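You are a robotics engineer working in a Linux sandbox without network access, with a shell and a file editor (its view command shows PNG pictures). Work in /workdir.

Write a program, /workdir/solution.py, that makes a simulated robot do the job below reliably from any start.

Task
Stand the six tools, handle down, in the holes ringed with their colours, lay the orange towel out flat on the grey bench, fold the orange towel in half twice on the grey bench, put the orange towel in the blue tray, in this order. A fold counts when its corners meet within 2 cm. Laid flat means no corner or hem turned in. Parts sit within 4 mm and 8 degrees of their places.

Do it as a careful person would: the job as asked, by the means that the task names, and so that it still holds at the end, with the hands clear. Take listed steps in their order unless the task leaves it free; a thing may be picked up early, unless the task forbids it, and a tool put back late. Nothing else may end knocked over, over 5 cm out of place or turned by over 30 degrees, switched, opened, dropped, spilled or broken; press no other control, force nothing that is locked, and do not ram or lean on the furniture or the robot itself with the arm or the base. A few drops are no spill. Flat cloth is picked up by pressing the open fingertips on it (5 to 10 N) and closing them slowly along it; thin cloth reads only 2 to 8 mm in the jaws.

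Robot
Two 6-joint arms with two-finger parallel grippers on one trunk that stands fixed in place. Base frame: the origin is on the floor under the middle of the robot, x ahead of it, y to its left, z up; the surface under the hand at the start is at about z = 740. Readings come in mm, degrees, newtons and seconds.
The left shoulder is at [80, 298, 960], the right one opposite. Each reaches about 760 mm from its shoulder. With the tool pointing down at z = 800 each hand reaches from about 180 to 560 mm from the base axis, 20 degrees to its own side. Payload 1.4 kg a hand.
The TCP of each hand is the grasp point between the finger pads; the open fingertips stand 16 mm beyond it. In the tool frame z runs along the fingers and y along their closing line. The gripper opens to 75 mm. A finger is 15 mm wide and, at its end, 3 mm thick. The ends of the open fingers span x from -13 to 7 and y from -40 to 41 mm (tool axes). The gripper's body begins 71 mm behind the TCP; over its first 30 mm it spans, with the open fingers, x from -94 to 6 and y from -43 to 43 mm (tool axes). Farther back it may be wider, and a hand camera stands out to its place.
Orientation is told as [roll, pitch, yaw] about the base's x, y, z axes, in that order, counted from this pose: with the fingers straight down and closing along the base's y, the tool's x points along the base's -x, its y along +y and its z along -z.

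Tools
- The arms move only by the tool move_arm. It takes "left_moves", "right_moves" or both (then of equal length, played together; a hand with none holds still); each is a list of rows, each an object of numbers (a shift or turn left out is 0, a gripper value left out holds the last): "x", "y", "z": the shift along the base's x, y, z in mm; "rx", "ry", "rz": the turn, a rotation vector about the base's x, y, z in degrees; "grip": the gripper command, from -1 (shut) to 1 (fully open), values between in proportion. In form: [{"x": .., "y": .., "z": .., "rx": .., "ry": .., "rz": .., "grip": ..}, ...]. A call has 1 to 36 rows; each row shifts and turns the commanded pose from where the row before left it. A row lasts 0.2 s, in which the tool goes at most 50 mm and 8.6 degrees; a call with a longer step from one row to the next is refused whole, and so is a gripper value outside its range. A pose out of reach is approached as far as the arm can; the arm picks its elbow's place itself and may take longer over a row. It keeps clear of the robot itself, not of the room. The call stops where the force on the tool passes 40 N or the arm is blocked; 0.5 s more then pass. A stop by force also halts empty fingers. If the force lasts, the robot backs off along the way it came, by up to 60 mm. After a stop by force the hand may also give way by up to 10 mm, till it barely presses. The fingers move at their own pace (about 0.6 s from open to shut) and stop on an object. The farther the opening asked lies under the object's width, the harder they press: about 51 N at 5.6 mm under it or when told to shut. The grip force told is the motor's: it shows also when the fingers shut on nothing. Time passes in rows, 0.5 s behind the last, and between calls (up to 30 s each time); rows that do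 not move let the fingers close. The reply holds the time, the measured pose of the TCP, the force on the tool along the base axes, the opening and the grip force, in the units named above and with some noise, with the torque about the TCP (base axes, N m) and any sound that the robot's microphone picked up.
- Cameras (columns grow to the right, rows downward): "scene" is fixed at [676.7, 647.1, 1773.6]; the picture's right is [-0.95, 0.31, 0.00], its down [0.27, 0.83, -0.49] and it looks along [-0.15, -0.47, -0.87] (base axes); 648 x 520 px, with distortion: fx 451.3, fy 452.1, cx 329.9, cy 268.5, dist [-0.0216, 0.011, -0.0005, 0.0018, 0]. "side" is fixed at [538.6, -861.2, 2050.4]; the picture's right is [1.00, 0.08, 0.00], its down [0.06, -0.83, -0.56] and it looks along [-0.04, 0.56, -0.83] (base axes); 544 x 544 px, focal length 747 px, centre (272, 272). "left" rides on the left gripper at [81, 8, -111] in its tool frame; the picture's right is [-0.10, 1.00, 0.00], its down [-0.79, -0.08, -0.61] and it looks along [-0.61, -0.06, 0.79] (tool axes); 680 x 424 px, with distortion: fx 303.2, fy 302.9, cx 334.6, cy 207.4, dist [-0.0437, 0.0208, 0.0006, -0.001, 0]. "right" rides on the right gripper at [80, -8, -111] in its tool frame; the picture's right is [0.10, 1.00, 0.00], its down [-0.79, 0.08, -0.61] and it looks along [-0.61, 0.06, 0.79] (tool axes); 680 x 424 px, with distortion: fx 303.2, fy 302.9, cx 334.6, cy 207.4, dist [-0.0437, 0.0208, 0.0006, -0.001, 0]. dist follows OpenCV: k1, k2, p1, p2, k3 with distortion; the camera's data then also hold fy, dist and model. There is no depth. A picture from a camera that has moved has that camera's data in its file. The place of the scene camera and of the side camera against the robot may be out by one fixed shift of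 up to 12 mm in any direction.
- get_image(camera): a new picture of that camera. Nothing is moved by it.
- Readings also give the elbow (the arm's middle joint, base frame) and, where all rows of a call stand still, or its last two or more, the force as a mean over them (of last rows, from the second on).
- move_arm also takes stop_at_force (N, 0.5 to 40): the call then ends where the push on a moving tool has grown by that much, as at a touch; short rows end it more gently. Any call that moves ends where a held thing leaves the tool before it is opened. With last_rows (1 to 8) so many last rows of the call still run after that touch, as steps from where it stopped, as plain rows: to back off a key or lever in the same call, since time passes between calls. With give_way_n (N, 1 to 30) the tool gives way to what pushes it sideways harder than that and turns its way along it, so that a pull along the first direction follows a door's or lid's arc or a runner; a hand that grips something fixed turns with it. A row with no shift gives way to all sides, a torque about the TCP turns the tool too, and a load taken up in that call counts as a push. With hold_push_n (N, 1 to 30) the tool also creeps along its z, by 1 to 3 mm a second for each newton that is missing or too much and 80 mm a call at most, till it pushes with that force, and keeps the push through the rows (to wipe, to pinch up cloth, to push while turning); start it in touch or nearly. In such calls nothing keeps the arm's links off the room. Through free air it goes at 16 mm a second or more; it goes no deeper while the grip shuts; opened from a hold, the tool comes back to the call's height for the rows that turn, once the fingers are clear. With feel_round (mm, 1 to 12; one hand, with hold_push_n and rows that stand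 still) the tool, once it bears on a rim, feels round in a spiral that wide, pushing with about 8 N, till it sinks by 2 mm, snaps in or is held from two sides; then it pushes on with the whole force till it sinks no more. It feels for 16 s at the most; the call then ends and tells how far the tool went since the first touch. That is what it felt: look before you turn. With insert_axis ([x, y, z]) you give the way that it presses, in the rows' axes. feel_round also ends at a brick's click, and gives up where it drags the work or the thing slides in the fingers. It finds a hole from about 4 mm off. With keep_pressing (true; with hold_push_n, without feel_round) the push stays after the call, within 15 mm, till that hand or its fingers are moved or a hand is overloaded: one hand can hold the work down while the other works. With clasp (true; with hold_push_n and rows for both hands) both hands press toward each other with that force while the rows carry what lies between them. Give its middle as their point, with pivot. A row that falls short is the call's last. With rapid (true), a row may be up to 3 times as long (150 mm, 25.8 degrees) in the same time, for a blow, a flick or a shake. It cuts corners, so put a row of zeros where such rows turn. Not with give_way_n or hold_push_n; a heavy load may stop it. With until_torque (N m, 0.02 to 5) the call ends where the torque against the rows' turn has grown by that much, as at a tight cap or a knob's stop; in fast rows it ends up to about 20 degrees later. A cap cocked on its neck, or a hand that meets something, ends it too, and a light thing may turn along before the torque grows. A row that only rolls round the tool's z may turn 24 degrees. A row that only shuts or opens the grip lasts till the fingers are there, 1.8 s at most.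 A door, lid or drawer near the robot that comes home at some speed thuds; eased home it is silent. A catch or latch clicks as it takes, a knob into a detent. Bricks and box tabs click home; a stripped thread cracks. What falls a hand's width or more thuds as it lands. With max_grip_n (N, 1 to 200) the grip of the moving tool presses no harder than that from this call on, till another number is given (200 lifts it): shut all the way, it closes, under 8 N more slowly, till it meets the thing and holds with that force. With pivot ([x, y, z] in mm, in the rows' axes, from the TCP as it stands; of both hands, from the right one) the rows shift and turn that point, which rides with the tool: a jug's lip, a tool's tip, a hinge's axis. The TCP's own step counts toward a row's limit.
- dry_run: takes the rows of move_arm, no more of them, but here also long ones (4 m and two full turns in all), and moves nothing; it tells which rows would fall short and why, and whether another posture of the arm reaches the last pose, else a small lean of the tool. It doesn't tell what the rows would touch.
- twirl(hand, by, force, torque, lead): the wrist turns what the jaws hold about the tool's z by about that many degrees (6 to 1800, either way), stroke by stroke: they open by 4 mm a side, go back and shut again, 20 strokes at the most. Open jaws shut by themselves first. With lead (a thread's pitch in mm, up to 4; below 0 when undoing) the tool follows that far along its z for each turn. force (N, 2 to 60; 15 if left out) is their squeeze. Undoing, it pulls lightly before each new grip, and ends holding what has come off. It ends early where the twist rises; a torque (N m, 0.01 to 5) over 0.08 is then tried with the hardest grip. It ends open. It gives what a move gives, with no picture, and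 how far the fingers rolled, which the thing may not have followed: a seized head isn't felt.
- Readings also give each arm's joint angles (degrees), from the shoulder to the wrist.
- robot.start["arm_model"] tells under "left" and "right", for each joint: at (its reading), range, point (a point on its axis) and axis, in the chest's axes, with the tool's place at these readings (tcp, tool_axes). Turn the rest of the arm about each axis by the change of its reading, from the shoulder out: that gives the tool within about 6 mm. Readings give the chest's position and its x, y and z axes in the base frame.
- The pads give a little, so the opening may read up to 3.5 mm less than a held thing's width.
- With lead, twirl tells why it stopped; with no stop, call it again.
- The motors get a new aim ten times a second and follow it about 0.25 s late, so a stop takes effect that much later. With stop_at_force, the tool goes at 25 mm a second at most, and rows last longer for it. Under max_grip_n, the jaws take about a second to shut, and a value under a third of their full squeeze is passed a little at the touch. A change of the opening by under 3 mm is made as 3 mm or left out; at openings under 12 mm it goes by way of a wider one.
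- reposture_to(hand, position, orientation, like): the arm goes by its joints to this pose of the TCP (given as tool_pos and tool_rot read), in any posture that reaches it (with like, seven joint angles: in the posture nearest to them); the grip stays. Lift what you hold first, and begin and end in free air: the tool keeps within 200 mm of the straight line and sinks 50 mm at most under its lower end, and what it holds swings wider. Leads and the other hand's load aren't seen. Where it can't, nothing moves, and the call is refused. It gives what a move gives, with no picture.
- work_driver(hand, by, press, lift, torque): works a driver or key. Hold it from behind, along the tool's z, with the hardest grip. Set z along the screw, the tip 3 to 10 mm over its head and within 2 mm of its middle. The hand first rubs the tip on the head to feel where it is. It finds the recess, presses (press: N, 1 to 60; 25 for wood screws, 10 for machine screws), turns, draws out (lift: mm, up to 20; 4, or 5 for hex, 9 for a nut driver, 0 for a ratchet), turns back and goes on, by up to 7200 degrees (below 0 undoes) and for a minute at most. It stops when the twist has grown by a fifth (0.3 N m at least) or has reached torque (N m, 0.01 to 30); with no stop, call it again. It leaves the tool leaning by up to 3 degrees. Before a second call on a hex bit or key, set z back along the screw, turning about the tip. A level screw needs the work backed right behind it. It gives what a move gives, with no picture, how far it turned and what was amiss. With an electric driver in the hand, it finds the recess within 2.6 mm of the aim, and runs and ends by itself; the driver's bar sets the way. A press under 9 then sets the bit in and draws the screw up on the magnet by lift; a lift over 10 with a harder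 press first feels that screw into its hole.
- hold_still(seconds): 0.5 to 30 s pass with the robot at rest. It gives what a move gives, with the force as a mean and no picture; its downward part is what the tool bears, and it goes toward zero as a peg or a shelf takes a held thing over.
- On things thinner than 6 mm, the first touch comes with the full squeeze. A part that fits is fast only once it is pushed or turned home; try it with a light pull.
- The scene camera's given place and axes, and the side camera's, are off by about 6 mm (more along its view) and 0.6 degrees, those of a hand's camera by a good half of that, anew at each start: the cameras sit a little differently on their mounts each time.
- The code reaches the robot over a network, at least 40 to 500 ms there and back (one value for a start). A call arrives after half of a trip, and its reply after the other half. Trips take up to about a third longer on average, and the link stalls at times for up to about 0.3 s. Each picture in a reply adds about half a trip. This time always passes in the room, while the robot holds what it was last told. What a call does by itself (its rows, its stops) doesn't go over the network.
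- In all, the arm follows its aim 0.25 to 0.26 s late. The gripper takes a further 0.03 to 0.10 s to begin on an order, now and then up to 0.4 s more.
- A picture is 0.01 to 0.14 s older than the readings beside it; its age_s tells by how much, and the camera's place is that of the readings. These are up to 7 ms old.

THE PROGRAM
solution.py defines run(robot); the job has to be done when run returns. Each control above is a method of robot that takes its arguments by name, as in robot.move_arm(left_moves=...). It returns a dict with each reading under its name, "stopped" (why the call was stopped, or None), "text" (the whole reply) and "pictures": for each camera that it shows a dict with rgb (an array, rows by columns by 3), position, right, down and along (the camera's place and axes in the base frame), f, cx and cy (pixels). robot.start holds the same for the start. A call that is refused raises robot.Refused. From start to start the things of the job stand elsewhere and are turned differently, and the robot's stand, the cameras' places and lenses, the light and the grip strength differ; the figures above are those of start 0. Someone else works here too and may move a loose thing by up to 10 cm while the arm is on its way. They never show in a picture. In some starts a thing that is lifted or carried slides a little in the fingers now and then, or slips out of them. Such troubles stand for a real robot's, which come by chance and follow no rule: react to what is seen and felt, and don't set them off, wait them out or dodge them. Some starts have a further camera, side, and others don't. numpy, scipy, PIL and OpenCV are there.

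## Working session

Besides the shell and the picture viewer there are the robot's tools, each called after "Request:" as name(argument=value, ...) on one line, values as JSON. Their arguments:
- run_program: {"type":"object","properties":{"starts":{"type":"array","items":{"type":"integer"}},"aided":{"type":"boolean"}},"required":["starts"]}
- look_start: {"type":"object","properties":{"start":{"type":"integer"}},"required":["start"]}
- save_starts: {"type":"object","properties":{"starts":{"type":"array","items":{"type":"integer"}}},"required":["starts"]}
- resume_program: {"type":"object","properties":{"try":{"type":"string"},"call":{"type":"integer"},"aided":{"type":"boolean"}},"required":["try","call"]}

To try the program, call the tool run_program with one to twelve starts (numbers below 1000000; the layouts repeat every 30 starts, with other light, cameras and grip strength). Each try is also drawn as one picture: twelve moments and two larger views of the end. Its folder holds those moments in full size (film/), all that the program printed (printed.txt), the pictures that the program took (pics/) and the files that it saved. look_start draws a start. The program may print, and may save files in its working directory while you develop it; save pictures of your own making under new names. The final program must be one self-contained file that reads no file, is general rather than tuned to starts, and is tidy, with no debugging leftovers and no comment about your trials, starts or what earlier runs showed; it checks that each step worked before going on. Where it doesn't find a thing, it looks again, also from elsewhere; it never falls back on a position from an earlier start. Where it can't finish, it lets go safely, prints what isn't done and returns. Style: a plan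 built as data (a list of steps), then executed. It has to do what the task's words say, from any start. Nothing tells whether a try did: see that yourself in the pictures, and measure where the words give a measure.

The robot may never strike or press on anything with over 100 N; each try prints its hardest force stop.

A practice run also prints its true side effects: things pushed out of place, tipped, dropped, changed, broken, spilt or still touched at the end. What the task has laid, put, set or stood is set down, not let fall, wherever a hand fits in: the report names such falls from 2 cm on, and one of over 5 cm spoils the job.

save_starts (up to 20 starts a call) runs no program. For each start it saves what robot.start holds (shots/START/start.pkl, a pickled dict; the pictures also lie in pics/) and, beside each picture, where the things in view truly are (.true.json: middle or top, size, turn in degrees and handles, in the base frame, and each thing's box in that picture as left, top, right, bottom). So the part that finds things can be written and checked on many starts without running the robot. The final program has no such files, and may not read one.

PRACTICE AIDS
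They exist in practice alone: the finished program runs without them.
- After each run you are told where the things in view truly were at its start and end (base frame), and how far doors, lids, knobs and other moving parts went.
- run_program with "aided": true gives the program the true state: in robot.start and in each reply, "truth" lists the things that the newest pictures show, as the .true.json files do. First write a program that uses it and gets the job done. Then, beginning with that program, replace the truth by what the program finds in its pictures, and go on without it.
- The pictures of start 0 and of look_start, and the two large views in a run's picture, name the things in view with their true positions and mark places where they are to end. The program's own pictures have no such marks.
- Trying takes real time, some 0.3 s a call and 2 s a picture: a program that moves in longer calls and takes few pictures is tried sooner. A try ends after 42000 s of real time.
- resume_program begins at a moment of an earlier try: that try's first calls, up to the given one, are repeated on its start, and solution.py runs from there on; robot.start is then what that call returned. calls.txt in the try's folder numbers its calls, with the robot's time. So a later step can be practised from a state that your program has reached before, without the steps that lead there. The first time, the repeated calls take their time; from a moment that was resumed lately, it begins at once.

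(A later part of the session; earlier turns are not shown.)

```bash
cd /workdir/dev; cat src/68_finding.py src/72_tray.py
```

```text
# ---------------------------------------------------------------- finding the towel and the tray

TOWEL_LENGTH, TOWEL_WIDTH, LAYER = 408.0, 298.0, 6.0
WHOLE_BENCH, MID_BENCH = ((130, -640), (900, 480)), ((190, -420), (820, 330))
Tip = namedtuple('Tip', 'point inward flaw')
ROUNDED, SHAPELESS = 0.8, 1.0  # the flaws of a mere end of the outline, and of a place within it
BALL = np.vstack([box_corners(-np.ones(3), np.ones(3)) * 0.66, 1.15 * np.eye(3), -1.15 * np.eye(3)])


def disc(radius):
    return cv2.getStructuringElement(cv2.MORPH_ELLIPSE, (2 * int(radius) + 1,) * 2)


def grown(mask, radius):
    return cv2.dilate(mask.astype(np.uint8), disc(radius)) > 0


def largest_patch(mask):
    count, labels, stats, _ = cv2.connectedComponentsWithStats(mask.astype(np.uint8))
    return labels == 1 + stats[1:, cv2.CC_STAT_AREA].argmax() if count > 1 else mask


def over_area(view, low, high):
    """The pixels whose rays come down on this part of the bench."""
    height, width = view.free.shape
    ground = view.on_level(4.0 * np.stack(np.meshgrid(np.arange(width // 4), np.arange(height // 4)), -1) + 2, BENCH)[..., :2]
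    inside = ((ground > low) & (ground < high)).all(-1)
    return (cv2.resize(inside.astype(np.uint8), (width, height), interpolation=cv2.INTER_NEAREST) > 0) & (view.free > 0)


def patches_like(core, amount, least, floor, alike, area):
    """The patches that reach into the area and have the least share of the core's amount of colour, against what lies around the core."""
    if core.sum() < 120:
        return np.zeros_like(core)
    full, around = np.median(amount[core]), max(np.percentile(amount[grown(core, 20) & ~grown(core, 4)], 35), floor)
    mask = (amount > around + least * (full - around)) & alike
    mask = cv2.morphologyEx(cv2.morphologyEx(mask.astype(np.uint8), cv2.MORPH_OPEN, disc(1)), cv2.MORPH_CLOSE, disc(2))
    count, labels = cv2.connectedComponents(mask)
    strong = np.bincount(labels[area & (amount > 0.7 * full)], minlength=count)
    return (strong[labels] > 25 + 0.03 * np.bincount(labels.ravel())[labels]) & (mask > 0)


def mark_things(view, bounds):
    """Notes in the view which pixels show the towel, which must reach into the bounds, and which the tray."""
    red, green, blue = cv2.GaussianBlur(view.rgb.astype(np.float32), (0, 0), 0.7).transpose(2, 0, 1)
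    warmth, redness = (red - blue) / (red + green + blue + 15), (red - green) / (red - blue + 1e-3)
    area = over_area(view, *bounds)
    core = largest_patch(~grown(~(area & (warmth > 0.27) & (red > 45) & (abs(redness - 0.66) < 0.13)), 2))
    shade = np.median(redness[core]) if core.any() else 0
    view.towel = patches_like(core, warmth, 0.36, -0.03, (redness > shade - 0.11) & (redness < shade + 0.32), area)
    area = over_area(view, WHOLE_BENCH[0], (900, 100))
    view.tray = patches_like(largest_patch(area & (warmth < -0.13) & (abs(redness - 0.45) < 0.25)), -warmth, 0.28, -0.08, abs(redness - 0.45) < 0.5, area)


def look(scene, name, bounds=MID_BENCH):
    """A view with the towel and the tray marked in it, and all but the tray that may stand before them hidden."""
    view = scene.rig.look(name)
    beside_fingers = view.free > 0
    middle, half = np.array(PLATFORM)
    parts = [box_corners((-60, y, 793), (middle[0] + half[0] + 6, y + 110, 868)) for y in range(-440, 440, 110)]
    for arm in scene.rig.arms.values():
        centres, radii = body_of(arm.side, arm.pose, arm.width)
        balls = [centre + (radius + 8) * BALL for centre, radius in zip([arm_base(arm.side), *centres[:9]], [50, *radii[:9]])]
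        parts += [np.vstack(pair) for pair in zip(balls, balls[1:])]
        if arm.name != name:
            hand = gripper_parts(arm.width) + [box_corners((-30, -10, -190), (90, 10, -125))]
            parts += [(arm.pose[0] + part[:, None] @ arm.pose[1].T + 7 * BALL).reshape(-1, 3) for part in hand]
    view.hide(parts)
    mark_things(view, bounds)
    view.hide([scene.stand.to_base(box_corners((STAND_X - 15, -100, 0), (STAND_X + 15, 100, STAND_TOP + TOOL_LENGTH - HOLE_DEPTH + 5)))])
    board = view.covered_by([scene.board.to_base(box_corners((-175, -115, 0), (175, 115, BOARD_TOP + 2))),
                             scene.board.to_base(box_corners((-174, -85, 0), (100, 85, 42))),
                             scene.stand.to_base(box_corners((STAND_X - 32, -109, 0), (STAND_X + 32, 109, STAND_TOP + 3)))])
    view.free[board & ~view.covered_by([scene.board.to_base(board_outline(5))])] = 0
    # the fingers and the board shine orange beside the towel, so only a wide patch on the board counts
    wide = cv2.morphologyEx(view.towel.astype(np.uint8), cv2.MORPH_OPEN, disc(min(22 * view.focal[0] / length(view.pose[0] - scene.board.pose[0]), 30)))
    view.towel &= beside_fingers & (~board | (wide > 0))
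    return view


def overview(scene, arms):
    """Views from the fixed cameras, and from these hands raised at their own sides."""
    middle = at_height(scene.workplace + [190, 0], BENCH)
    goals = {}
    for arm in arms:
        R = hand_axes(-62 * arm.side, 3)
        goals[arm] = middle - 500 * R @ unit([-0.54, 0, 0.84]) - R @ arm.mount()[0], R
    travel(scene, goals, dict.fromkeys(arms, FULL_OPENING), rest=4)
    return [look(scene, name) for name in [arm.name for arm in arms] + list(scene.rig.fixed)]


def rim_of(view, mask, other):
    """Pixel places on the mask's outline where nothing else stands before it."""
    contours = cv2.findContours(mask.astype(np.uint8), cv2.RETR_EXTERNAL, cv2.CHAIN_APPROX_NONE)[0]
    uv = np.vstack([np.zeros((0, 2), int)] + [contour[::2, 0] for contour in contours])
    clear = cv2.erode(((view.free > 0) & ~other).astype(np.uint8), disc(3), borderValue=0)
    return uv[clear[uv[:, 1], uv[:, 0]] > 0] + 0.5


def rectangle(middle, yaw, half):
    """Corners, counter-clockwise from the one that is near and left at yaw 0."""
    return middle[:2] + np.array([[-1, 1], [-1, -1], [1, -1], [1, 1]]) * half @ rz(yaw)[:2, :2].T


def frame_yaw(corners):
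    """The heading of a rectangle's sides, within a quarter turn of the base's x."""
    return wrap(heading(corners[2] + corners[3] - corners[0] - corners[1]), 180)


def sizes_of(corners):
    """The lengths of the near, right, far and left side."""
    return length(np.roll(corners, -1, 0) - corners)


def outside_sides(corners, points):
    """How far each point lies outside each side of a convex outline."""
    sides = unit(np.roll(corners, -1, 0) - corners)
    normals = sides[:, ::-1] * [1, -1]
    return points[..., :2] @ normals.T - (corners * normals).sum(1)


def fit_slab(rims, corners, heights, firmness):
    """Fits the four corners of a slab that lies on the bench to its rims, given as pairs of a view and pixel places.

    heights gives its height at each side, and firmness how well it keeps its shape.
    Also tells what length of each side was seen, and how much of the rims near it agrees."""
    grounds = [np.vstack([view.on_level(uv, BENCH + z)[:, :2] for view, uv in rims if len(uv)] + [np.zeros((0, 2))]) for z in (1, 31)]
    first = corners - corners.mean(0)

    def misses(corners):
        low, high = (outside_sides(corners, ground) for ground in grounds)
        return np.minimum(low, low + (high - low) * (np.array(heights) - 1) / 30)

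    def misfit(x, near, scale, guess):
        corners = x[3:].reshape(4, 2) + x[:2] + first @ rz(x[2])[:2, :2].T
        miss = misses(corners)[near].max(1) / scale
        return np.concatenate([np.sign(miss) * np.sqrt(np.log1p(miss ** 2)), (x[:3] - guess) / [25, 25, 8], x[3:] * firmness])

    x = np.concatenate([corners.mean(0), np.zeros(9)])
    guess = x[:3].copy()
    for scale in (10, 4, 2):
        near = abs(misses(corners).max(1)) < 4 * scale
        x = least_squares(misfit, x, args=(near, scale, guess), max_nfev=20).x
        corners = x[3:].reshape(4, 2) + x[:2] + first @ rz(x[2])[:2, :2].T
    miss = misses(corners)
    agree = abs(miss.max(1)) < 6
    seen = [8.0 * len(np.unique(grounds[0][agree & (miss.argmax(1) == k)] @ unit(corners[(k + 1) % 4] - corners[k]) // 8)) for k in range(4)]
    return corners, np.array(seen), agree.sum() / max((abs(miss.max(1)) < 45).sum(), 1)


def creases_in(view):
    """The pixels of the towel at which its shading changes sharply: at ridges, and at hems that lie on it."""
    inner = cv2.erode((view.towel & (view.free > 0)).astype(np.uint8), disc(3), borderValue=0).astype(np.float32)
    level = np.log(view.rgb.astype(np.float32).sum(2) + 10)
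    fine, coarse = (cv2.GaussianBlur(level * inner, (0, 0), s) / (cv2.GaussianBlur(inner, (0, 0), s) + 1e-6) for s in (1.5, 4.5))
    return abs(fine - coarse) * inner > 0.06


class Footprint:
    """Where on a level the views show a thing, and where they show that there is none of it.

    Unknown things may stand before the fixed cameras, so these count only where no hand sees the bench."""

    def __init__(self, views, masks, z):
        self.plan = plan = Plan(*WHOLE_BENCH, 2.0)
        shown, self.bare, self.creased, settled = np.zeros((4, *plan.shape), bool)
        for view, mask in sorted(zip(views, masks), key=lambda pair: pair[0].name not in SIDES):
            here = plan.lay(view, mask.astype(np.float32), z) > 0.5
            clear = plan.lay(view, view.free * ~grown(view.towel & ~mask, 2), z) > 0.99
            shown |= here
            if view.name in SIDES:
                self.creased |= plan.lay(view, creases_in(view).astype(np.float32), z) > 0.5
                self.bare |= clear & ~here
                settled |= clear
            else:
                self.bare |= clear & ~here & ~settled
        covered = shown & ~self.bare
        self.covered = covered & largest_patch(grown(cv2.erode(covered.astype(np.uint8), disc(3)), 11))
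        self.cells = plan.xy[self.covered]
        self.area = len(self.cells) * plan.cell ** 2

    def creased_within(self, corners, margin):
        """The creased area that lies more than the margin inside an outline."""
        return (outside_sides(corners, self.plan.xy[self.creased]).max(1) < -margin).sum() * self.plan.cell ** 2

    def lack_at(self, corners):
        """How far each corner lies out on the bare bench."""
        return cdist(corners, self.plan.xy[~self.bare]).min(1)

    def end_toward(self, outward, near=None, pull=0.0):
        """The middle of the outline's end in a heading, as a tip; near restricts it to the surroundings of a point, to which pull draws it."""
        cells = self.cells if near is None else self.cells[length(self.cells - near[:2]) < 130]
        if len(cells) < 100:
            raise Failure('the towel is not in view')
        out = cells @ along(outward)[:2] - (pull * length(cells - near[:2]) if pull else 0)
        middle = cells[out > out.max() - 14].mean(0)
        point = cells[(length(cells - middle) - 0.9 * out).argmin()]
        return Tip(at_height(point, BENCH), heading(cells[length(cells - point) < 40].mean(0) - point), ROUNDED)

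    def tip_near(self, point, within):
        return min((tip for tip in self.tips() if length(tip.point - point) < within), key=lambda tip: length(tip.point - point), default=None)

    def box(self):
        """The least rectangle about the thing, or None."""
        if len(self.cells) < 1000:
            return None
        middle, size, yaw = cv2.minAreaRect(self.cells.astype(np.float32))
        return rectangle(np.array(middle), wrap(yaw, 90), np.array(size if abs(wrap(yaw, 180)) < 45 else size[::-1]) / 2)

    def is_packet(self):
        """Whether it is the towel, folded up."""
        box = self.box()
        return box is not None and 0.84 * sizes_of(box)[:2].prod() < self.area < 0.62 * TOWEL_LENGTH * TOWEL_WIDTH

    def tips(self):
        """The outline's tips, each as its place, the heading into the cloth, and how unlike a free square corner it is."""
        plan, rim = self.plan, self.covered & grown(self.bare, 1)
        filled = self.covered + 0.5 * (~self.covered & ~self.bare)
        near, far = (cv2.filter2D(filled, -1, disc(r / plan.cell) / disc(r / plan.cell).sum()) for r in (20, 46))
        share = np.where(rim, near + far, 9) / 2
        found = []
        while share.min() < 0.41 and len(found) < 8:
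            cell = np.unravel_index(share.argmin(), share.shape)
            away = plan.xy - plan.xy[cell]
            distance = length(away)
            share[distance < 36] = 9
            tip = self.covered & (distance < 44)
            flaw = abs(near[cell] - 0.27) + abs(far[cell] - 0.26) + 0.4 * self.creased[tip].mean()
            if tip.sum() > 0.09 * (distance < 44).sum():
                found.append(Tip(at_height(plan.xy[cell], BENCH), heading(away[tip].mean(0)), flaw))
        return found


def towel_footprint(views, z=BENCH + 4):
    return Footprint(views, [view.towel for view in views], z)


def fit_towel(views, corners, heights, firmness=0.1):
    return fit_slab([(view, rim_of(view, view.towel, view.tray)) for view in views if view.name in SIDES], corners, heights, firmness)


def fit_tray(scene, views):
    """Takes the tray's place from the views if they show it; tells whether they do."""
    rims = [(view, rim_of(view, view.tray, view.towel)) for view in views]
    guesses = [(scene.tray.pose[0], scene.tray.yaw)] if scene.tray else []
    box = Footprint(views, [view.tray for view in views], BENCH + TRAY_TOP / 2).box()
    if box is not None:
        guesses += [(box.mean(0), heading(box[3] - box[0]) + quarter) for quarter in (0, 90)]
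    for middle, yaw in guesses:
        corners, seen, share = fit_slab(rims, rectangle(middle, yaw, TRAY_HALF), [TRAY_TOP] * 4, 0.6)
        LOG('   tray', ''.join(view.name[0] for view in views), corners.mean(0), heading(corners[3] - corners[0]), seen, share)
        if share > 0.65 and seen[::2].sum() > 70 and seen[1::2].sum() > 70:
            scene.tray = Tray((*corners.mean(0), frame_yaw(corners)))
            return True
    return False


# ---------------------------------------------------------------- making room between the board and the tray

WALL_OPENING = 40.0
NEAREST_TRAY = 400.0  # nearer to the robot, the hand has no room to lay the towel into it


def find_tray(scene, views):
    """Finds the tray in the views or, failing that, from several places of the right hand."""
    for xy in ((450, -320), (330, -300), (560, -330), (450, -150), (450, -480), None):
        if fit_tray(scene, views):
            return scene.book_tray()
        views = [look(scene, 'right')] if xy and look_at(scene.rig, scene.rig.right, at_height(xy, BENCH), 430) else []
    raise Failure('the tray is not in view')


def wall_grip(scene, goal, towel):
    """The hand's pose, in the tray's frame, that takes a wall clear of the towel and can take it to the goal."""
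    tray, arm, options = scene.tray, scene.rig.right, []
    for normal, (out, half) in zip((0, 90, 180, 270), (TRAY_HALF, TRAY_HALF[::-1]) * 2):
        for s in np.arange(-120, 121, 20):
            point = (out - TRAY_WALL / 2) * along(normal) + s * along(normal + 90)
            near_towel = (length(towel.cells - tray.to_base(point)[:2]) < 45).any()
            options += [(0.15 * abs(s) + 0.6 * abs(lean) + 15 * (normal % 180 == 0) + 100 * near_towel, tips_at(point + 13 * UP, hand_axes(normal + yaw, lean)))
                        for yaw in (-90, 90) for lean in (0, 10, 20, 30, -10) if abs(s) < half - 25]
    for _, grip in sorted(options, key=lambda option: option[0]):
        poses = [raised(chain(frame, grip), lift) for frame in (tray.pose, goal) for lift in (0, 70)]
        if all(arm.slack(pose) > SLACK_WANTED for pose in poses) and all(scene.room(arm, pose, WALL_OPENING, but=tray) > 12 for pose in poses):
            return grip
    raise Failure('the hand cannot get at the tray')


def shift_tray(scene, goal, towel):
    """Slides the tray by its wall to the goal."""
    rig, arm, before = scene.rig, scene.rig.right, scene.tray
    change = np.append(goal.place[:2] - before.place[:2], wrap(goal.yaw - before.yaw, 180))
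    grip = wall_grip(scene, Tray(before.place + change).pose, towel)
    travel(scene, {arm: raised(scene.tray.placed(grip), 70)}, {arm: WALL_OPENING}, rest=4)
    view = look(scene, 'right')
    DUMP('wall', [view])
    seen = fit_tray(scene, [view]) or fit_tray(scene, [view] + [look(scene, name) for name in rig.fixed])
    if not seen or length(scene.tray.pose[0] - before.pose[0]) > 40 or abs(scene.tray.yaw - before.yaw) > 10:
        raise Failure('the tray has moved')
    tray, goal, scene.tray_touched = scene.tray, Tray(scene.tray.place + change), True
    rig.move({arm: [raised(tray.placed(grip), 30)]}, speed=90, rest=2)
    rig.settle({arm: raised(tray.placed(grip), 30)}, 2.5, tries=2)
    rig.move({arm: [tray.placed(grip)]}, speed=50, rest=2)
    rig.grip([arm], [26, 13, 0], rest=2)
    LOG('  wall', arm.width, grip[0], goal.place, arm.force)
    if arm.width < 9:
        held = chain(undo(arm.pose), tray.pose)
        rig.move({arm: [raised(chain(goal.pose, undo(held)), 2)]}, speed=60, rest=3)
        middle, axes = chain(arm.pose, held)
        scene.tray = Tray((*middle[:2], heading(axes[:, 0])))
    let_go(scene, {arm: [2 * UP, 70 * UP]}, 30)


def plan_workplace(scene):
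    """Chooses where the towel is to lie; returns the tray as it has to stand for that."""
    board, home = scene.board.to_base(board_outline()), scene.tray_home
    left, right = min(board[:, 1].min(), scene.stand.to_base(box_corners((STAND_X - 27, -110, 0), (STAND_X + 27, 110, 0)))[:, 1].min()), home.corners[:, 1].max()
    half = TOWEL_WIDTH / 2
    y = min(left - half - 28, max(right + half + 62, 0))
    scene.workplace = np.array([np.clip(min(board[:, 0].min(), home.corners[:, 0].min()) + 8, 245, 272), y])
    LOG('workplace', scene.workplace, left, right, 'moved', scene.tray_moved, TRUTH('blue tray') and (TRUTH('blue tray')['centre'], TRUTH('blue tray')['yaw']))
    x = max(home.place[0], NEAREST_TRAY)
    if right < y - half - 48:
        return Tray((x, *home.place[1:]))
    return Tray((x, min(y - half - 62 - TRAY_HALF[1], home.place[1]), 0))


def make_room(scene):
    """Sees to it that the towel has room to lie flat; returns fresh views of the bench."""
    rig = scene.rig
    for tries in range(5):
        views = overview(scene, [rig.left, rig.right])
        DUMP('over', views)
        find_tray(scene, views[1:3])
        goal = plan_workplace(scene)
        if scene.tray.corners[:, 1].max() < scene.workplace[1] - TOWEL_WIDTH / 2 - 42 and (tries or scene.tray.is_near(goal, 32, 15)):
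            return views
        try:
            shift_tray(scene, goal, towel_footprint(views))
        except Failure as failure:
            LOG('TROUBLE', failure)
    raise Failure('the tray leaves no room for the towel')


def return_tray(scene):
    """Puts the tray back if it had to make much room, or was dragged."""
    rig = scene.rig
    for _ in range(5):
        views = overview(scene, [rig.right])
        find_tray(scene, views[:2])
        LOG('  home', scene.tray_moved)
        if scene.tray.is_near(scene.tray_home, 22, 12):
            return
        try:
            shift_tray(scene, scene.tray_home, towel_footprint(views, BENCH + 15))
        except Failure as failure:
            LOG('TROUBLE', failure)
    raise Failure('the tray is not back in its place')
```

```bash
cd /workdir/dev; cat src/65_reach.py src/40_arms.py
```

```text
# ---------------------------------------------------------------- choosing poses and ways that are clear

ROOM_WANTED, SLACK_WANTED = 9.0, 7.0


def tips_at(point, R):
    """The pose in which the ends of the fingers are at this point, with their lowest corner at its height."""
    return point - 16 * R[:, 2] + 7 * abs(R[2, 0]) * UP, R


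def tips_of(pose):
    return pose[0] - tips_at(np.zeros(3), pose[1])[0]


def yaw_of(R):
    """The heading that the hand has once it is set upright."""
    return wrap(heading((swing_onto(R[:, 2], -UP) @ R)[:, 1]) - 90)


def cheapest(scene, arm, options, opening, other, lifts=(0,), but=None):
    """The cost and pose of the best of the options (cost, pose); want of reach or room, at each of the lifts, adds to the cost."""
    best = (np.inf, None)
    for cost, pose in sorted(options, key=lambda option: option[0]):
        if cost >= best[0]:
            break
        cost += 10 * max(SLACK_WANTED - min(arm.slack(raised(pose, lift)) for lift in lifts), 0) ** 1.5 + 6 * max(abs(arm.joints_for(pose)[4]) - 55, 0)
        if cost < best[0]:
            cost += 6 * max(ROOM_WANTED - min(scene.room(arm, raised(pose, lift), opening, other, but) for lift in lifts), 0) ** 1.5
            best = min(best, (cost, pose), key=lambda b: b[0])
    return best


def nearest_pose(scene, arm, point, R, opening, other=None, last=None, most_change=180):
    """The cost and pose with the fingertips at the point that is turned least from R, and from the last one, yet in reach and clear."""
    out, options = heading(point - arm_base(arm.side)), []
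    for lean in range(-16, 90, 8):
        for roll in (0, -15, 15, -30, 30):
            tilt = turn(roll * along(out)) @ turn(-lean * along(out + 90))
            for swerve in range(-90, 91, 15):
                axes = tilt @ rz(swerve) @ R
                change = 0 if last is None else np.degrees(np.arccos(np.clip((np.trace(axes @ last.T) - 1) / 2, -1, 1)))
                options.append((abs(swerve) + 0.5 * abs(lean) + 0.8 * abs(roll) + 0.3 * change + 4 * max(change - most_change, 0), tips_at(point, axes)))
    return cheapest(scene, arm, options, opening, other)


def free_pose(scene, arm, *wish):
    cost, pose = nearest_pose(scene, arm, *wish)
    if cost > 400:
        raise Failure('the %s hand has no room or reach there' % arm.name)
    return pose


def find_way(scene, goals, openings):
    """The room to spare and the waypoints of a way that is high and wide enough to be clear."""
    rig = scene.rig
    widths = {arm: max(arm.width, openings.get(arm, 0)) for arm in goals}
    best = (-np.inf, None)
    for height, apart in ((70, 0), (70, 50), (130, 0), (130, 60), (200, 0), (200, 100), (270, 0), (270, 140)):
        paths = {arm: [] for arm in goals}
        for arm, goal in goals.items():
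            other = rig.other(arm)
            for pose, beside in ((arm.pose, other.pose), (goal, goals.get(other, other.pose))):
                tips = tips_of(pose)
                away = apart * along(heading(tips - tips_of(beside))) * (length(tips - tips_of(beside)) < 350)
                paths[arm].append(nearest_pose(scene, arm, at_height(tips + away, max(tips[2], BENCH + height)), pose[1], widths[arm])[1])
            paths[arm].append(goal)
        poses = {arm: [forward(arm.side, arm.true_joints(q)) for q in track] for arm, track in rig.tracks(paths, 160, straight=False).items()}
        rooms = [min(scene.room(arm, poses[arm][k], widths[arm], poses[rig.other(arm)][k] if len(goals) > 1 else rig.other(arm).pose) for arm in goals)
                 for k in range(len(next(iter(poses.values()))))]
        best = max(best, (min(rooms) - min(rooms[0], rooms[-1], 2 * ROOM_WANTED), paths), key=lambda b: b[0])
        if best[0] > -3:
            break
    LOG('   travel', height, apart, best[0], min(rooms))
    return best


def travel(scene, goals, openings=None, rest=3):
    """Takes hands to their goals; if there is no clear way, empty hands first go to their rest, one after the other."""
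    rig, openings = scene.rig, openings or {}
    spare, paths = find_way(scene, goals, openings)
    idle = [arm for arm in rig.arms.values() if not is_holding(arm)]
    while spare < -12 and idle:
        ways = {arm: find_way(scene, {arm: rest_pose(arm)}, {}) for arm in idle}
        arm = max(idle, key=lambda arm: ways[arm][0])
        idle.remove(arm)
        rig.move(ways[arm][1], straight=False, rest=2)
        spare, paths = find_way(scene, goals, openings)
    if spare < -25:
        raise Failure('there is no clear way for the arms')
    arrived = rig.move(paths, straight=False, openings=openings, rest=rest)
    if not arrived and 'held thing left' in rig.stopped:
        arrived = rig.move(find_way(scene, goals, openings)[1], straight=False, openings=openings, rest=rest)
    if not arrived or rest and any(length(arm.pose[0] - goal[0]) > 70 for arm, goal in goals.items()):
        raise Failure('an arm does not get through')


def free_poses(scene, places, last, most_change=180):
    """Free poses for hands that are to be at their places at the same time; last gives both hands' poses before."""
    poses = dict(last)
    for checked in (False, True) if len(places) > 1 else (True,):
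        for arm, place in places.items():
            poses[arm] = free_pose(scene, arm, *place, arm.width, poses[scene.rig.other(arm)] if checked else None, last[arm][1], most_change)
    return poses


def carry(scene, ways, speed=130.0, rest=1):
    """Takes the fingertips straight through points, each with the axes that the hand should have there."""
    rig = scene.rig
    last = {arm: arm.pose for arm in rig.arms.values()}
    ways = {arm: [(tips_of(arm.pose), arm.pose[1])] + way for arm, way in ways.items()}
    paths = {arm: [] for arm in ways}
    for k in range(1, len(next(iter(ways.values())))):
        steps = 1 + bool(speed) * int(max(max(length(way[k][0] - way[k - 1][0]) / 110, length(turn_of(way[k][1] @ way[k - 1][1].T)) / 40) for way in ways.values()))
        for share in np.arange(1, steps + 1) / steps:
            last = free_poses(scene, {arm: pose_between(way[k - 1], way[k], share) for arm, way in ways.items()}, last, 180 if speed else 17)
            for arm in ways:
                paths[arm].append(last[arm])
    LOG('   carry', {arm.name[0]: ' '.join('%d/%d/%d/%d' % (yaw_of(p[1]), np.degrees(np.arccos(np.clip(-p[1][2, 2], -1, 1))), arm.slack(p), scene.room(arm, p, arm.width, paths[rig.other(arm)][k] if len(paths) > 1 else None)) for k, p in enumerate(path)) for arm, path in paths.items()})
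    return rig.move(paths, speed, rest=rest)


# ---------------------------------------------------------------- arms

FULL_OPENING = 75.0
FINGERTIPS = np.array([[5.8, -39.0, 13.5], [5.8, 39.0, 13.5]])
# How far the command must lead each joint before it moves, upward and downward in angle.
FRICTION = np.array([[0.3, 1.5, 0.85, 1.3, 1.1, 0.85], [-0.3, -1.45, -1.35, -1.3, -1.1, -0.85]])
GEAR_PLAY = np.array([0.25, 0.0, 0.0, 0.0, 0.1, 0.1])
STIFFNESS = np.array([80.0, 80.0, 80.0, 10.0, 10.0, 10.0])  # N m for one radian
JOINT_RANGE = np.array([[-170, -80, 19, -87, -87, -117], [170, 115, 172, 87, 87, 117]])
WRIST_LEAD = np.array([0.0, 0.0, 0.0, 0.6, 0.6, 0.6])  # rows by which the slow wrist is led
# Spread of an arm's errors: six joint offsets, the camera's shift and turn, the wrist's sag.
ARM_ERROR_SPREAD = np.array([1.0, 1.0, 1.2, 2.0, 2.0, 2.0, 3.5, 3.5, 3.5, 0.35, 0.35, 0.35, 0.4])

# Cuts through a finger: tool z, the x of its slanting edge, its thickness.
FINGER_CUTS = ((16, -7, 3), (-10, -29, 9), (-32, -49, 15), (-42, -65, 19), (-55, -95, 24), (-70, -97, 27))


def box_corners(low, high):
    return np.array([[x, y, z] for x in (low[0], high[0]) for y in (low[1], high[1]) for z in (low[2], high[2])], float)


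def gripper_parts(opening):
    """Convex parts of the hand, each by its corners in the tool's frame."""
    parts = [box_corners((-94, -43, -101), (6, 43, -71)), box_corners((-80, -35, -200), (-8, 35, -101)), box_corners((72, -20, -134), (96, 20, -109))]
    for side in (-1, 1):
        cuts = [[(x, side * (opening / 2 + y), z) for x in (7, edge) for y in (0, thickness)] for z, edge, thickness in FINGER_CUTS]
        parts += [np.array(a + b, float) for a, b in zip(cuts, cuts[1:])]
    return parts


@lru_cache(maxsize=None)
def gripper_points(opening, count=5):
    """Points all over the hand, in the tool's frame."""
    pairs = [(a, b) for part in gripper_parts(opening) for k, a in enumerate(part) for b in part[k + 1:]]
    return np.unique(np.round([a + s * (b - a) for a, b in pairs for s in np.linspace(0, 1, count)]), axis=0)


def body_of(side, pose, opening):
    """Centres and radii of balls that cover the hand and its arm."""
    q = inverse(side, *pose)
    (shoulder, elbow, pitch, wrist), _ = arm_chain(side, q)
    crook = elbow + rz(q[0]) @ ry(q[1] + q[2]) @ [-60, 0, 0]
    motor = wrist + rz(q[0]) @ ry(q[1:4].sum()) @ [-66, 0, 0]
    links = [(shoulder + elbow) / 2, elbow, *np.linspace(crook, pitch, 5), wrist, motor]
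    hand = pose[0] + gripper_points(5 * round(opening / 5), 3) @ pose[1].T
    return np.vstack([links, hand]), np.append([35, 45, 40, 36, 36, 38, 50, 42, 46], np.zeros(len(hand)))


class Arm:
    """One arm: what it reads, what it was told, and its calibration."""

    def __init__(self, name, start):
        self.name, self.side = name, SIDES[name]
        self.errors = np.zeros(len(ARM_ERROR_SPREAD))
        self.q, self.way = None, np.zeros(6)
        self.read(start)
        self.aim = self.q.copy()
        p, R = forward(self.side, self.q)
        C, axes = camera_pose(start['pictures'][name])
        self.given_mount = R.T @ (C - p), R.T @ axes

    def read(self, reply):
        R = Rotation.from_euler('xyz', reply[self.name + '_tool_rot'], degrees=True).as_matrix() @ hand_axes(0)
        self.note(inverse(self.side, np.array(reply[self.name + '_tool_pos']), R))
        self.width, self.posture = reply[self.name + '_gripper_width'], list(reply[self.name + '_joint angles'])
        self.force = np.array(reply.get(self.name + '_mean force', reply[self.name + '_ft_force']))

    def read_picture(self, picture):
        C, axes = camera_pose(picture)
        R = axes @ self.given_mount[1].T
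        self.note(inverse(self.side, C - R @ self.given_mount[0], R))

    def note(self, q):
        if self.q is not None:
            self.way = np.clip(self.way + (q - self.q) / np.maximum(GEAR_PLAY, 0.2), -1, 1)
        self.q = q

    def true_joints(self, q, way=0.0, errors=None):
        errors = self.errors if errors is None else errors
        reach = UPPER_ARM * np.sin(np.radians(q[1])) + FOREARM * np.sin(np.radians(q[1] + q[2] - ELBOW_BEND))
        sag = np.array([0, 0.0013 * (reach - 300), 0, (0.9 + errors[12]) * np.sin(np.radians(q[1:4].sum())), 0, 0])
        return q + errors[:6] + sag - GEAR_PLAY * way

    def joints_for(self, pose):
        q = inverse(self.side, *pose)
        return 2 * q - self.true_joints(q)

    def slack(self, pose):
        q = self.joints_for(pose)
        return slack(q) if q[2] > ELBOW_BEND + 3 else q[2] - 24 - length(forward(self.side, self.true_joints(q))[0] - pose[0]) / 3

    @property
    def pose(self):
        return forward(self.side, self.true_joints(self.q, self.way))

    def mount(self, errors=None):
        return nudged(self.given_mount, (self.errors if errors is None else errors)[6:12])

    def camera(self, pose=None, errors=None):
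        (p, R), (C, axes) = pose or self.pose, self.mount(errors)
        return p + R @ C, R @ axes

    def tool_for(self, camera):
        C, axes = self.mount()
        R = camera[1] @ axes.T
        return camera[0] - R @ C, R

    def hide_gripper(self, view):
        """Marks the fingers and the gripper's body as not to be read in this hand's picture."""
        half = self.width / 2
        parts = [[(x, y, z) for x, z in ((9, -69), (-90, -69), (9, -90)) for y in (-60, 60)]]
        for s in (-1, 1):
            parts.append([(x, s * (half + y), z) for x, z, thick in ((8, 17, 4), (-5, 17, 4), (8, -8, 7), (-22, -8, 7)) for y in (-0.5, thick)])
            parts.append([(x, s * (half + y), z) for x, z, thick in ((8, -8, 7), (-22, -8, 7), (9, -50, 19), (9, -70, 21), (-72, -70, 21))
                          for y in (-0.5, thick)])
        for part in parts:
            hull = cv2.convexHull(np.round(view.project(part, self.mount())).astype(np.int32))
            cv2.fillConvexPoly(view.free, hull, 0)
        view.free = cv2.erode(view.free, np.ones((3, 3)))

    def lean_for(self, q, force):
        """How far the command must lie beyond the joints for the tool to push with this force."""
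        return np.degrees(np.degrees(jacobian(self.side, q)[:3].T @ force / 1000) / STIFFNESS)

    def aims(self, track):
        """Commands, one for each row, that take the joints along a track in spite of their friction."""
        where, lead, out = self.q.copy(), np.clip(self.aim - self.q, FRICTION[1], FRICTION[0]), []
        for k, q in enumerate(track):
            step = q - where
            moves = abs(step) > 0.12
            lead = np.where(moves, np.where(step > 0, FRICTION[0], FRICTION[1]), lead)
            where = np.where(moves, q, where)
            out.append(where + lead + WRIST_LEAD * (track[min(k + 1, len(track) - 1)] - q))
        return out


def pose_between(a, b, share):
    return a[0] + share * (b[0] - a[0]), turn(share * turn_of(b[1] @ a[1].T)) @ a[1]


class Rig:
    """Both arms and all cameras."""

    def __init__(self, robot):
        self.robot = robot
        self.arms = {name: Arm(name, robot.start) for name in SIDES}
        self.left, self.right = self.arms['left'], self.arms['right']
        self.fixed = {name: camera_pose(p) for name, p in robot.start['pictures'].items() if name not in SIDES}
        self.stopped, self.time = None, 0.0

    def other(self, arm):
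        return self.right if arm is self.left else self.left

    def look(self, name):
        picture = self.robot.get_image(camera=name)['pictures'][name]
        if name in self.fixed:
            return View(name, picture, self.fixed[name])
        arm = self.arms[name]
        arm.read_picture(picture)
        view = View(name, picture, arm.camera())
        view.joints = arm.q, arm.way
        arm.hide_gripper(view)
        return view

    def play(self, aims, grips=None, rest=0, **options):
        """Sends joint commands, a list for each arm, as rows; grips lists an opening (mm) or None for each of them.

        Commands that the robot finds out of reach are left out."""
        grips, count = grips or {}, len(next(iter(aims.values())))
        aims = {arm: np.clip(track, *JOINT_RANGE) for arm, track in aims.items()}
        rows, owners = {arm: [] for arm in aims}, []
        last = {arm: forward(arm.side, arm.aim) for arm in aims}
        for k in range(count):
            poses = {arm: forward(arm.side, aims[arm][k]) for arm in aims}
            steps = {arm: np.append(poses[arm][0] - last[arm][0], turn_of(poses[arm][1] @ last[arm][1].T)) for arm in aims}
            parts = 1 + int(max(max(length(s[:3]) / 49, length(s[3:]) / 8.5) for s in steps.values()) / (3 if options.get('rapid') else 1))
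            for arm in aims:
                row = dict(zip(('x', 'y', 'z', 'rx', 'ry', 'rz'), (steps[arm] / parts).tolist()))
                if arm in grips and grips[arm][k] is not None:
                    row['grip'] = float(np.clip(2 * grips[arm][k] / FULL_OPENING - 1, -1, 1))
                rows[arm] += [row] * parts
            last, owners = poses, owners + [k] * parts
        for first in range(0, len(owners) + rest, 36):
            try:
                reply = self.robot.move_arm(**{arm.name + '_moves': (rows[arm] + [{}] * rest)[first:first + 36] for arm in aims}, **options)
            except self.robot.Refused as refusal:
                raise Failure('a move was refused: %s' % refusal)
            self.take(reply)
            short = [int(number) for key in reply if 'out of reach' in key for number in re.findall(r'\d+', str(reply[key]))[:1]]
            if self.stopped or short:
                break
        stopped = self.stopped
        for arm in aims:
            arm.aim = np.clip(arm.q, *JOINT_RANGE) if stopped or short else aims[arm][-1]
            if short and not stopped or arm.posture[3] < ELBOW_BEND:
                self.restate(arm)
        self.stopped = stopped
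        if short and not stopped:
            k = owners[min(first + min(short), len(owners)) - 1] + 2
            if k < count:
                return self.play({arm: aims[arm][k:] for arm in aims}, {arm: grips[arm][k:] for arm in grips}, rest, **options)
        return not self.stopped

    def take(self, reply):
        self.stopped, self.time = reply['stopped'], reply['t']
        for arm in self.arms.values():
            arm.read(reply)

    def restate(self, arm):
        """Rows only tell changes; this gives an arm's command anew as a whole, with the elbow bent the usual way."""
        p, R = forward(arm.side, arm.aim)
        angles = Rotation.from_matrix(R @ hand_axes(0).T).as_euler('xyz', degrees=True)
        like = np.array(arm.posture)
        like[[1, 3, 4]] = arm.aim[1:4]
        try:
            self.take(self.robot.reposture_to(hand=arm.name, position=p.tolist(), orientation=angles.tolist(), like=like.tolist()))
        except self.robot.Refused as refusal:
            print('The %s arm keeps its command: %s' % (arm.name, refusal))
            LOG('TROUBLE refused', refusal)

    def tracks(self, paths, speed, straight=True):
        """Joint tracks, row by row, through the waypoints of each arm; all arms pass their waypoints together, with no speed given one in each row."""
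        poses = {arm: [arm.pose, *path] for arm, path in paths.items()}
        joints = {arm: np.array([arm.joints_for(pose) for pose in poses[arm]]) for arm in paths}
        rows = np.max([[1 + int(max(length(b[0] - a[0]) / (0.2 * speed), length(turn_of(b[1] @ a[1].T)) / 6.5, abs(step).max() / 7)) if speed else 1
                        for a, b, step in zip(poses[arm], poses[arm][1:], np.diff(joints[arm], axis=0))] for arm in paths], axis=0)
        legs = [(k, (row + 1) / count) for k, count in enumerate(rows) for row in range(count)]
        return {arm: [arm.joints_for(pose_between(poses[arm][k], poses[arm][k + 1], s)) if straight else q[k] + s * (q[k + 1] - q[k]) for k, s in legs]
                for arm, q in joints.items()}

    def move(self, paths, speed=160.0, straight=True, openings=None, rest=1, push=None):
        """Moves the arms through their waypoints, setting the openings at the outset and pushing as told all along."""
        aims, options = {}, {} if speed else {'rapid': True}
        for arm, track in self.tracks(paths, speed, straight).items():
            aims[arm] = [a + (0 if push is None else arm.lean_for(q, push)) for a, q in zip(arm.aims(track), track)]
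        grips = {arm: [opening] * len(aims[arm]) for arm, opening in (openings or {}).items()}
        return self.play(aims, grips, rest, **options)

    def grip(self, arms, openings, rest=0, **options):
        """Takes the fingers through a list of openings, one for each row, with the arms at rest."""
        return self.play({arm: [arm.aim] * len(openings) for arm in arms}, {arm: openings for arm in arms}, rest, **options)

    def settle(self, goals, tolerance=1.5, point=np.zeros(3), weights=(1, 1, 1), tries=5, swing=True):
        """Works the joints free of their friction until a point of each tool is at its goal; tells the largest miss."""
        for attempt in range(tries + 1):
            aims, worst = {}, 0.0
            for arm, goal in goals.items():
                p, R = arm.pose
                miss = np.append((goal[0] + goal[1] @ point - p - R @ point) * weights, turn_of(goal[1] @ R.T))
                worst = max(worst, length(miss[:3]))
                if length(miss[:3]) < tolerance and length(miss[3:]) < 1.5 + tolerance / 2:
                    continue
                J = jacobian(arm.side, arm.q)
                J[:3] = (J[:3] + np.radians(np.cross(J[3:].T, R @ point)).T) * np.array(weights)[:, None]
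                free, scale = np.array([swing] + [True] * 5), np.array([1, 1, 1, 0.6, 0.6, 0.6])
                for _ in range(2):
                    A = J * scale[:, None] * free
                    step = np.linalg.solve(A.T @ A + np.diag([0.6, 0.6, 0.6, 0.05, 0.05, 0.02]), A.T @ (miss * scale))
                    free = abs(step) > [0.12, 0.15, 0.15, 0.05, 0.05, 0.3]
                lead = arm.aim - arm.q
                needed = np.where(step > 0, FRICTION[0], FRICTION[1]) * 0.9
                needed = np.where(lead / needed > 0.75, lead, needed)
                aims[arm] = [arm.q + np.where(free, step + needed, 0.6 * lead)]
            if not aims or attempt == tries:
                break
            if not self.play(aims, rest=2):
                return np.inf
        return worst
```

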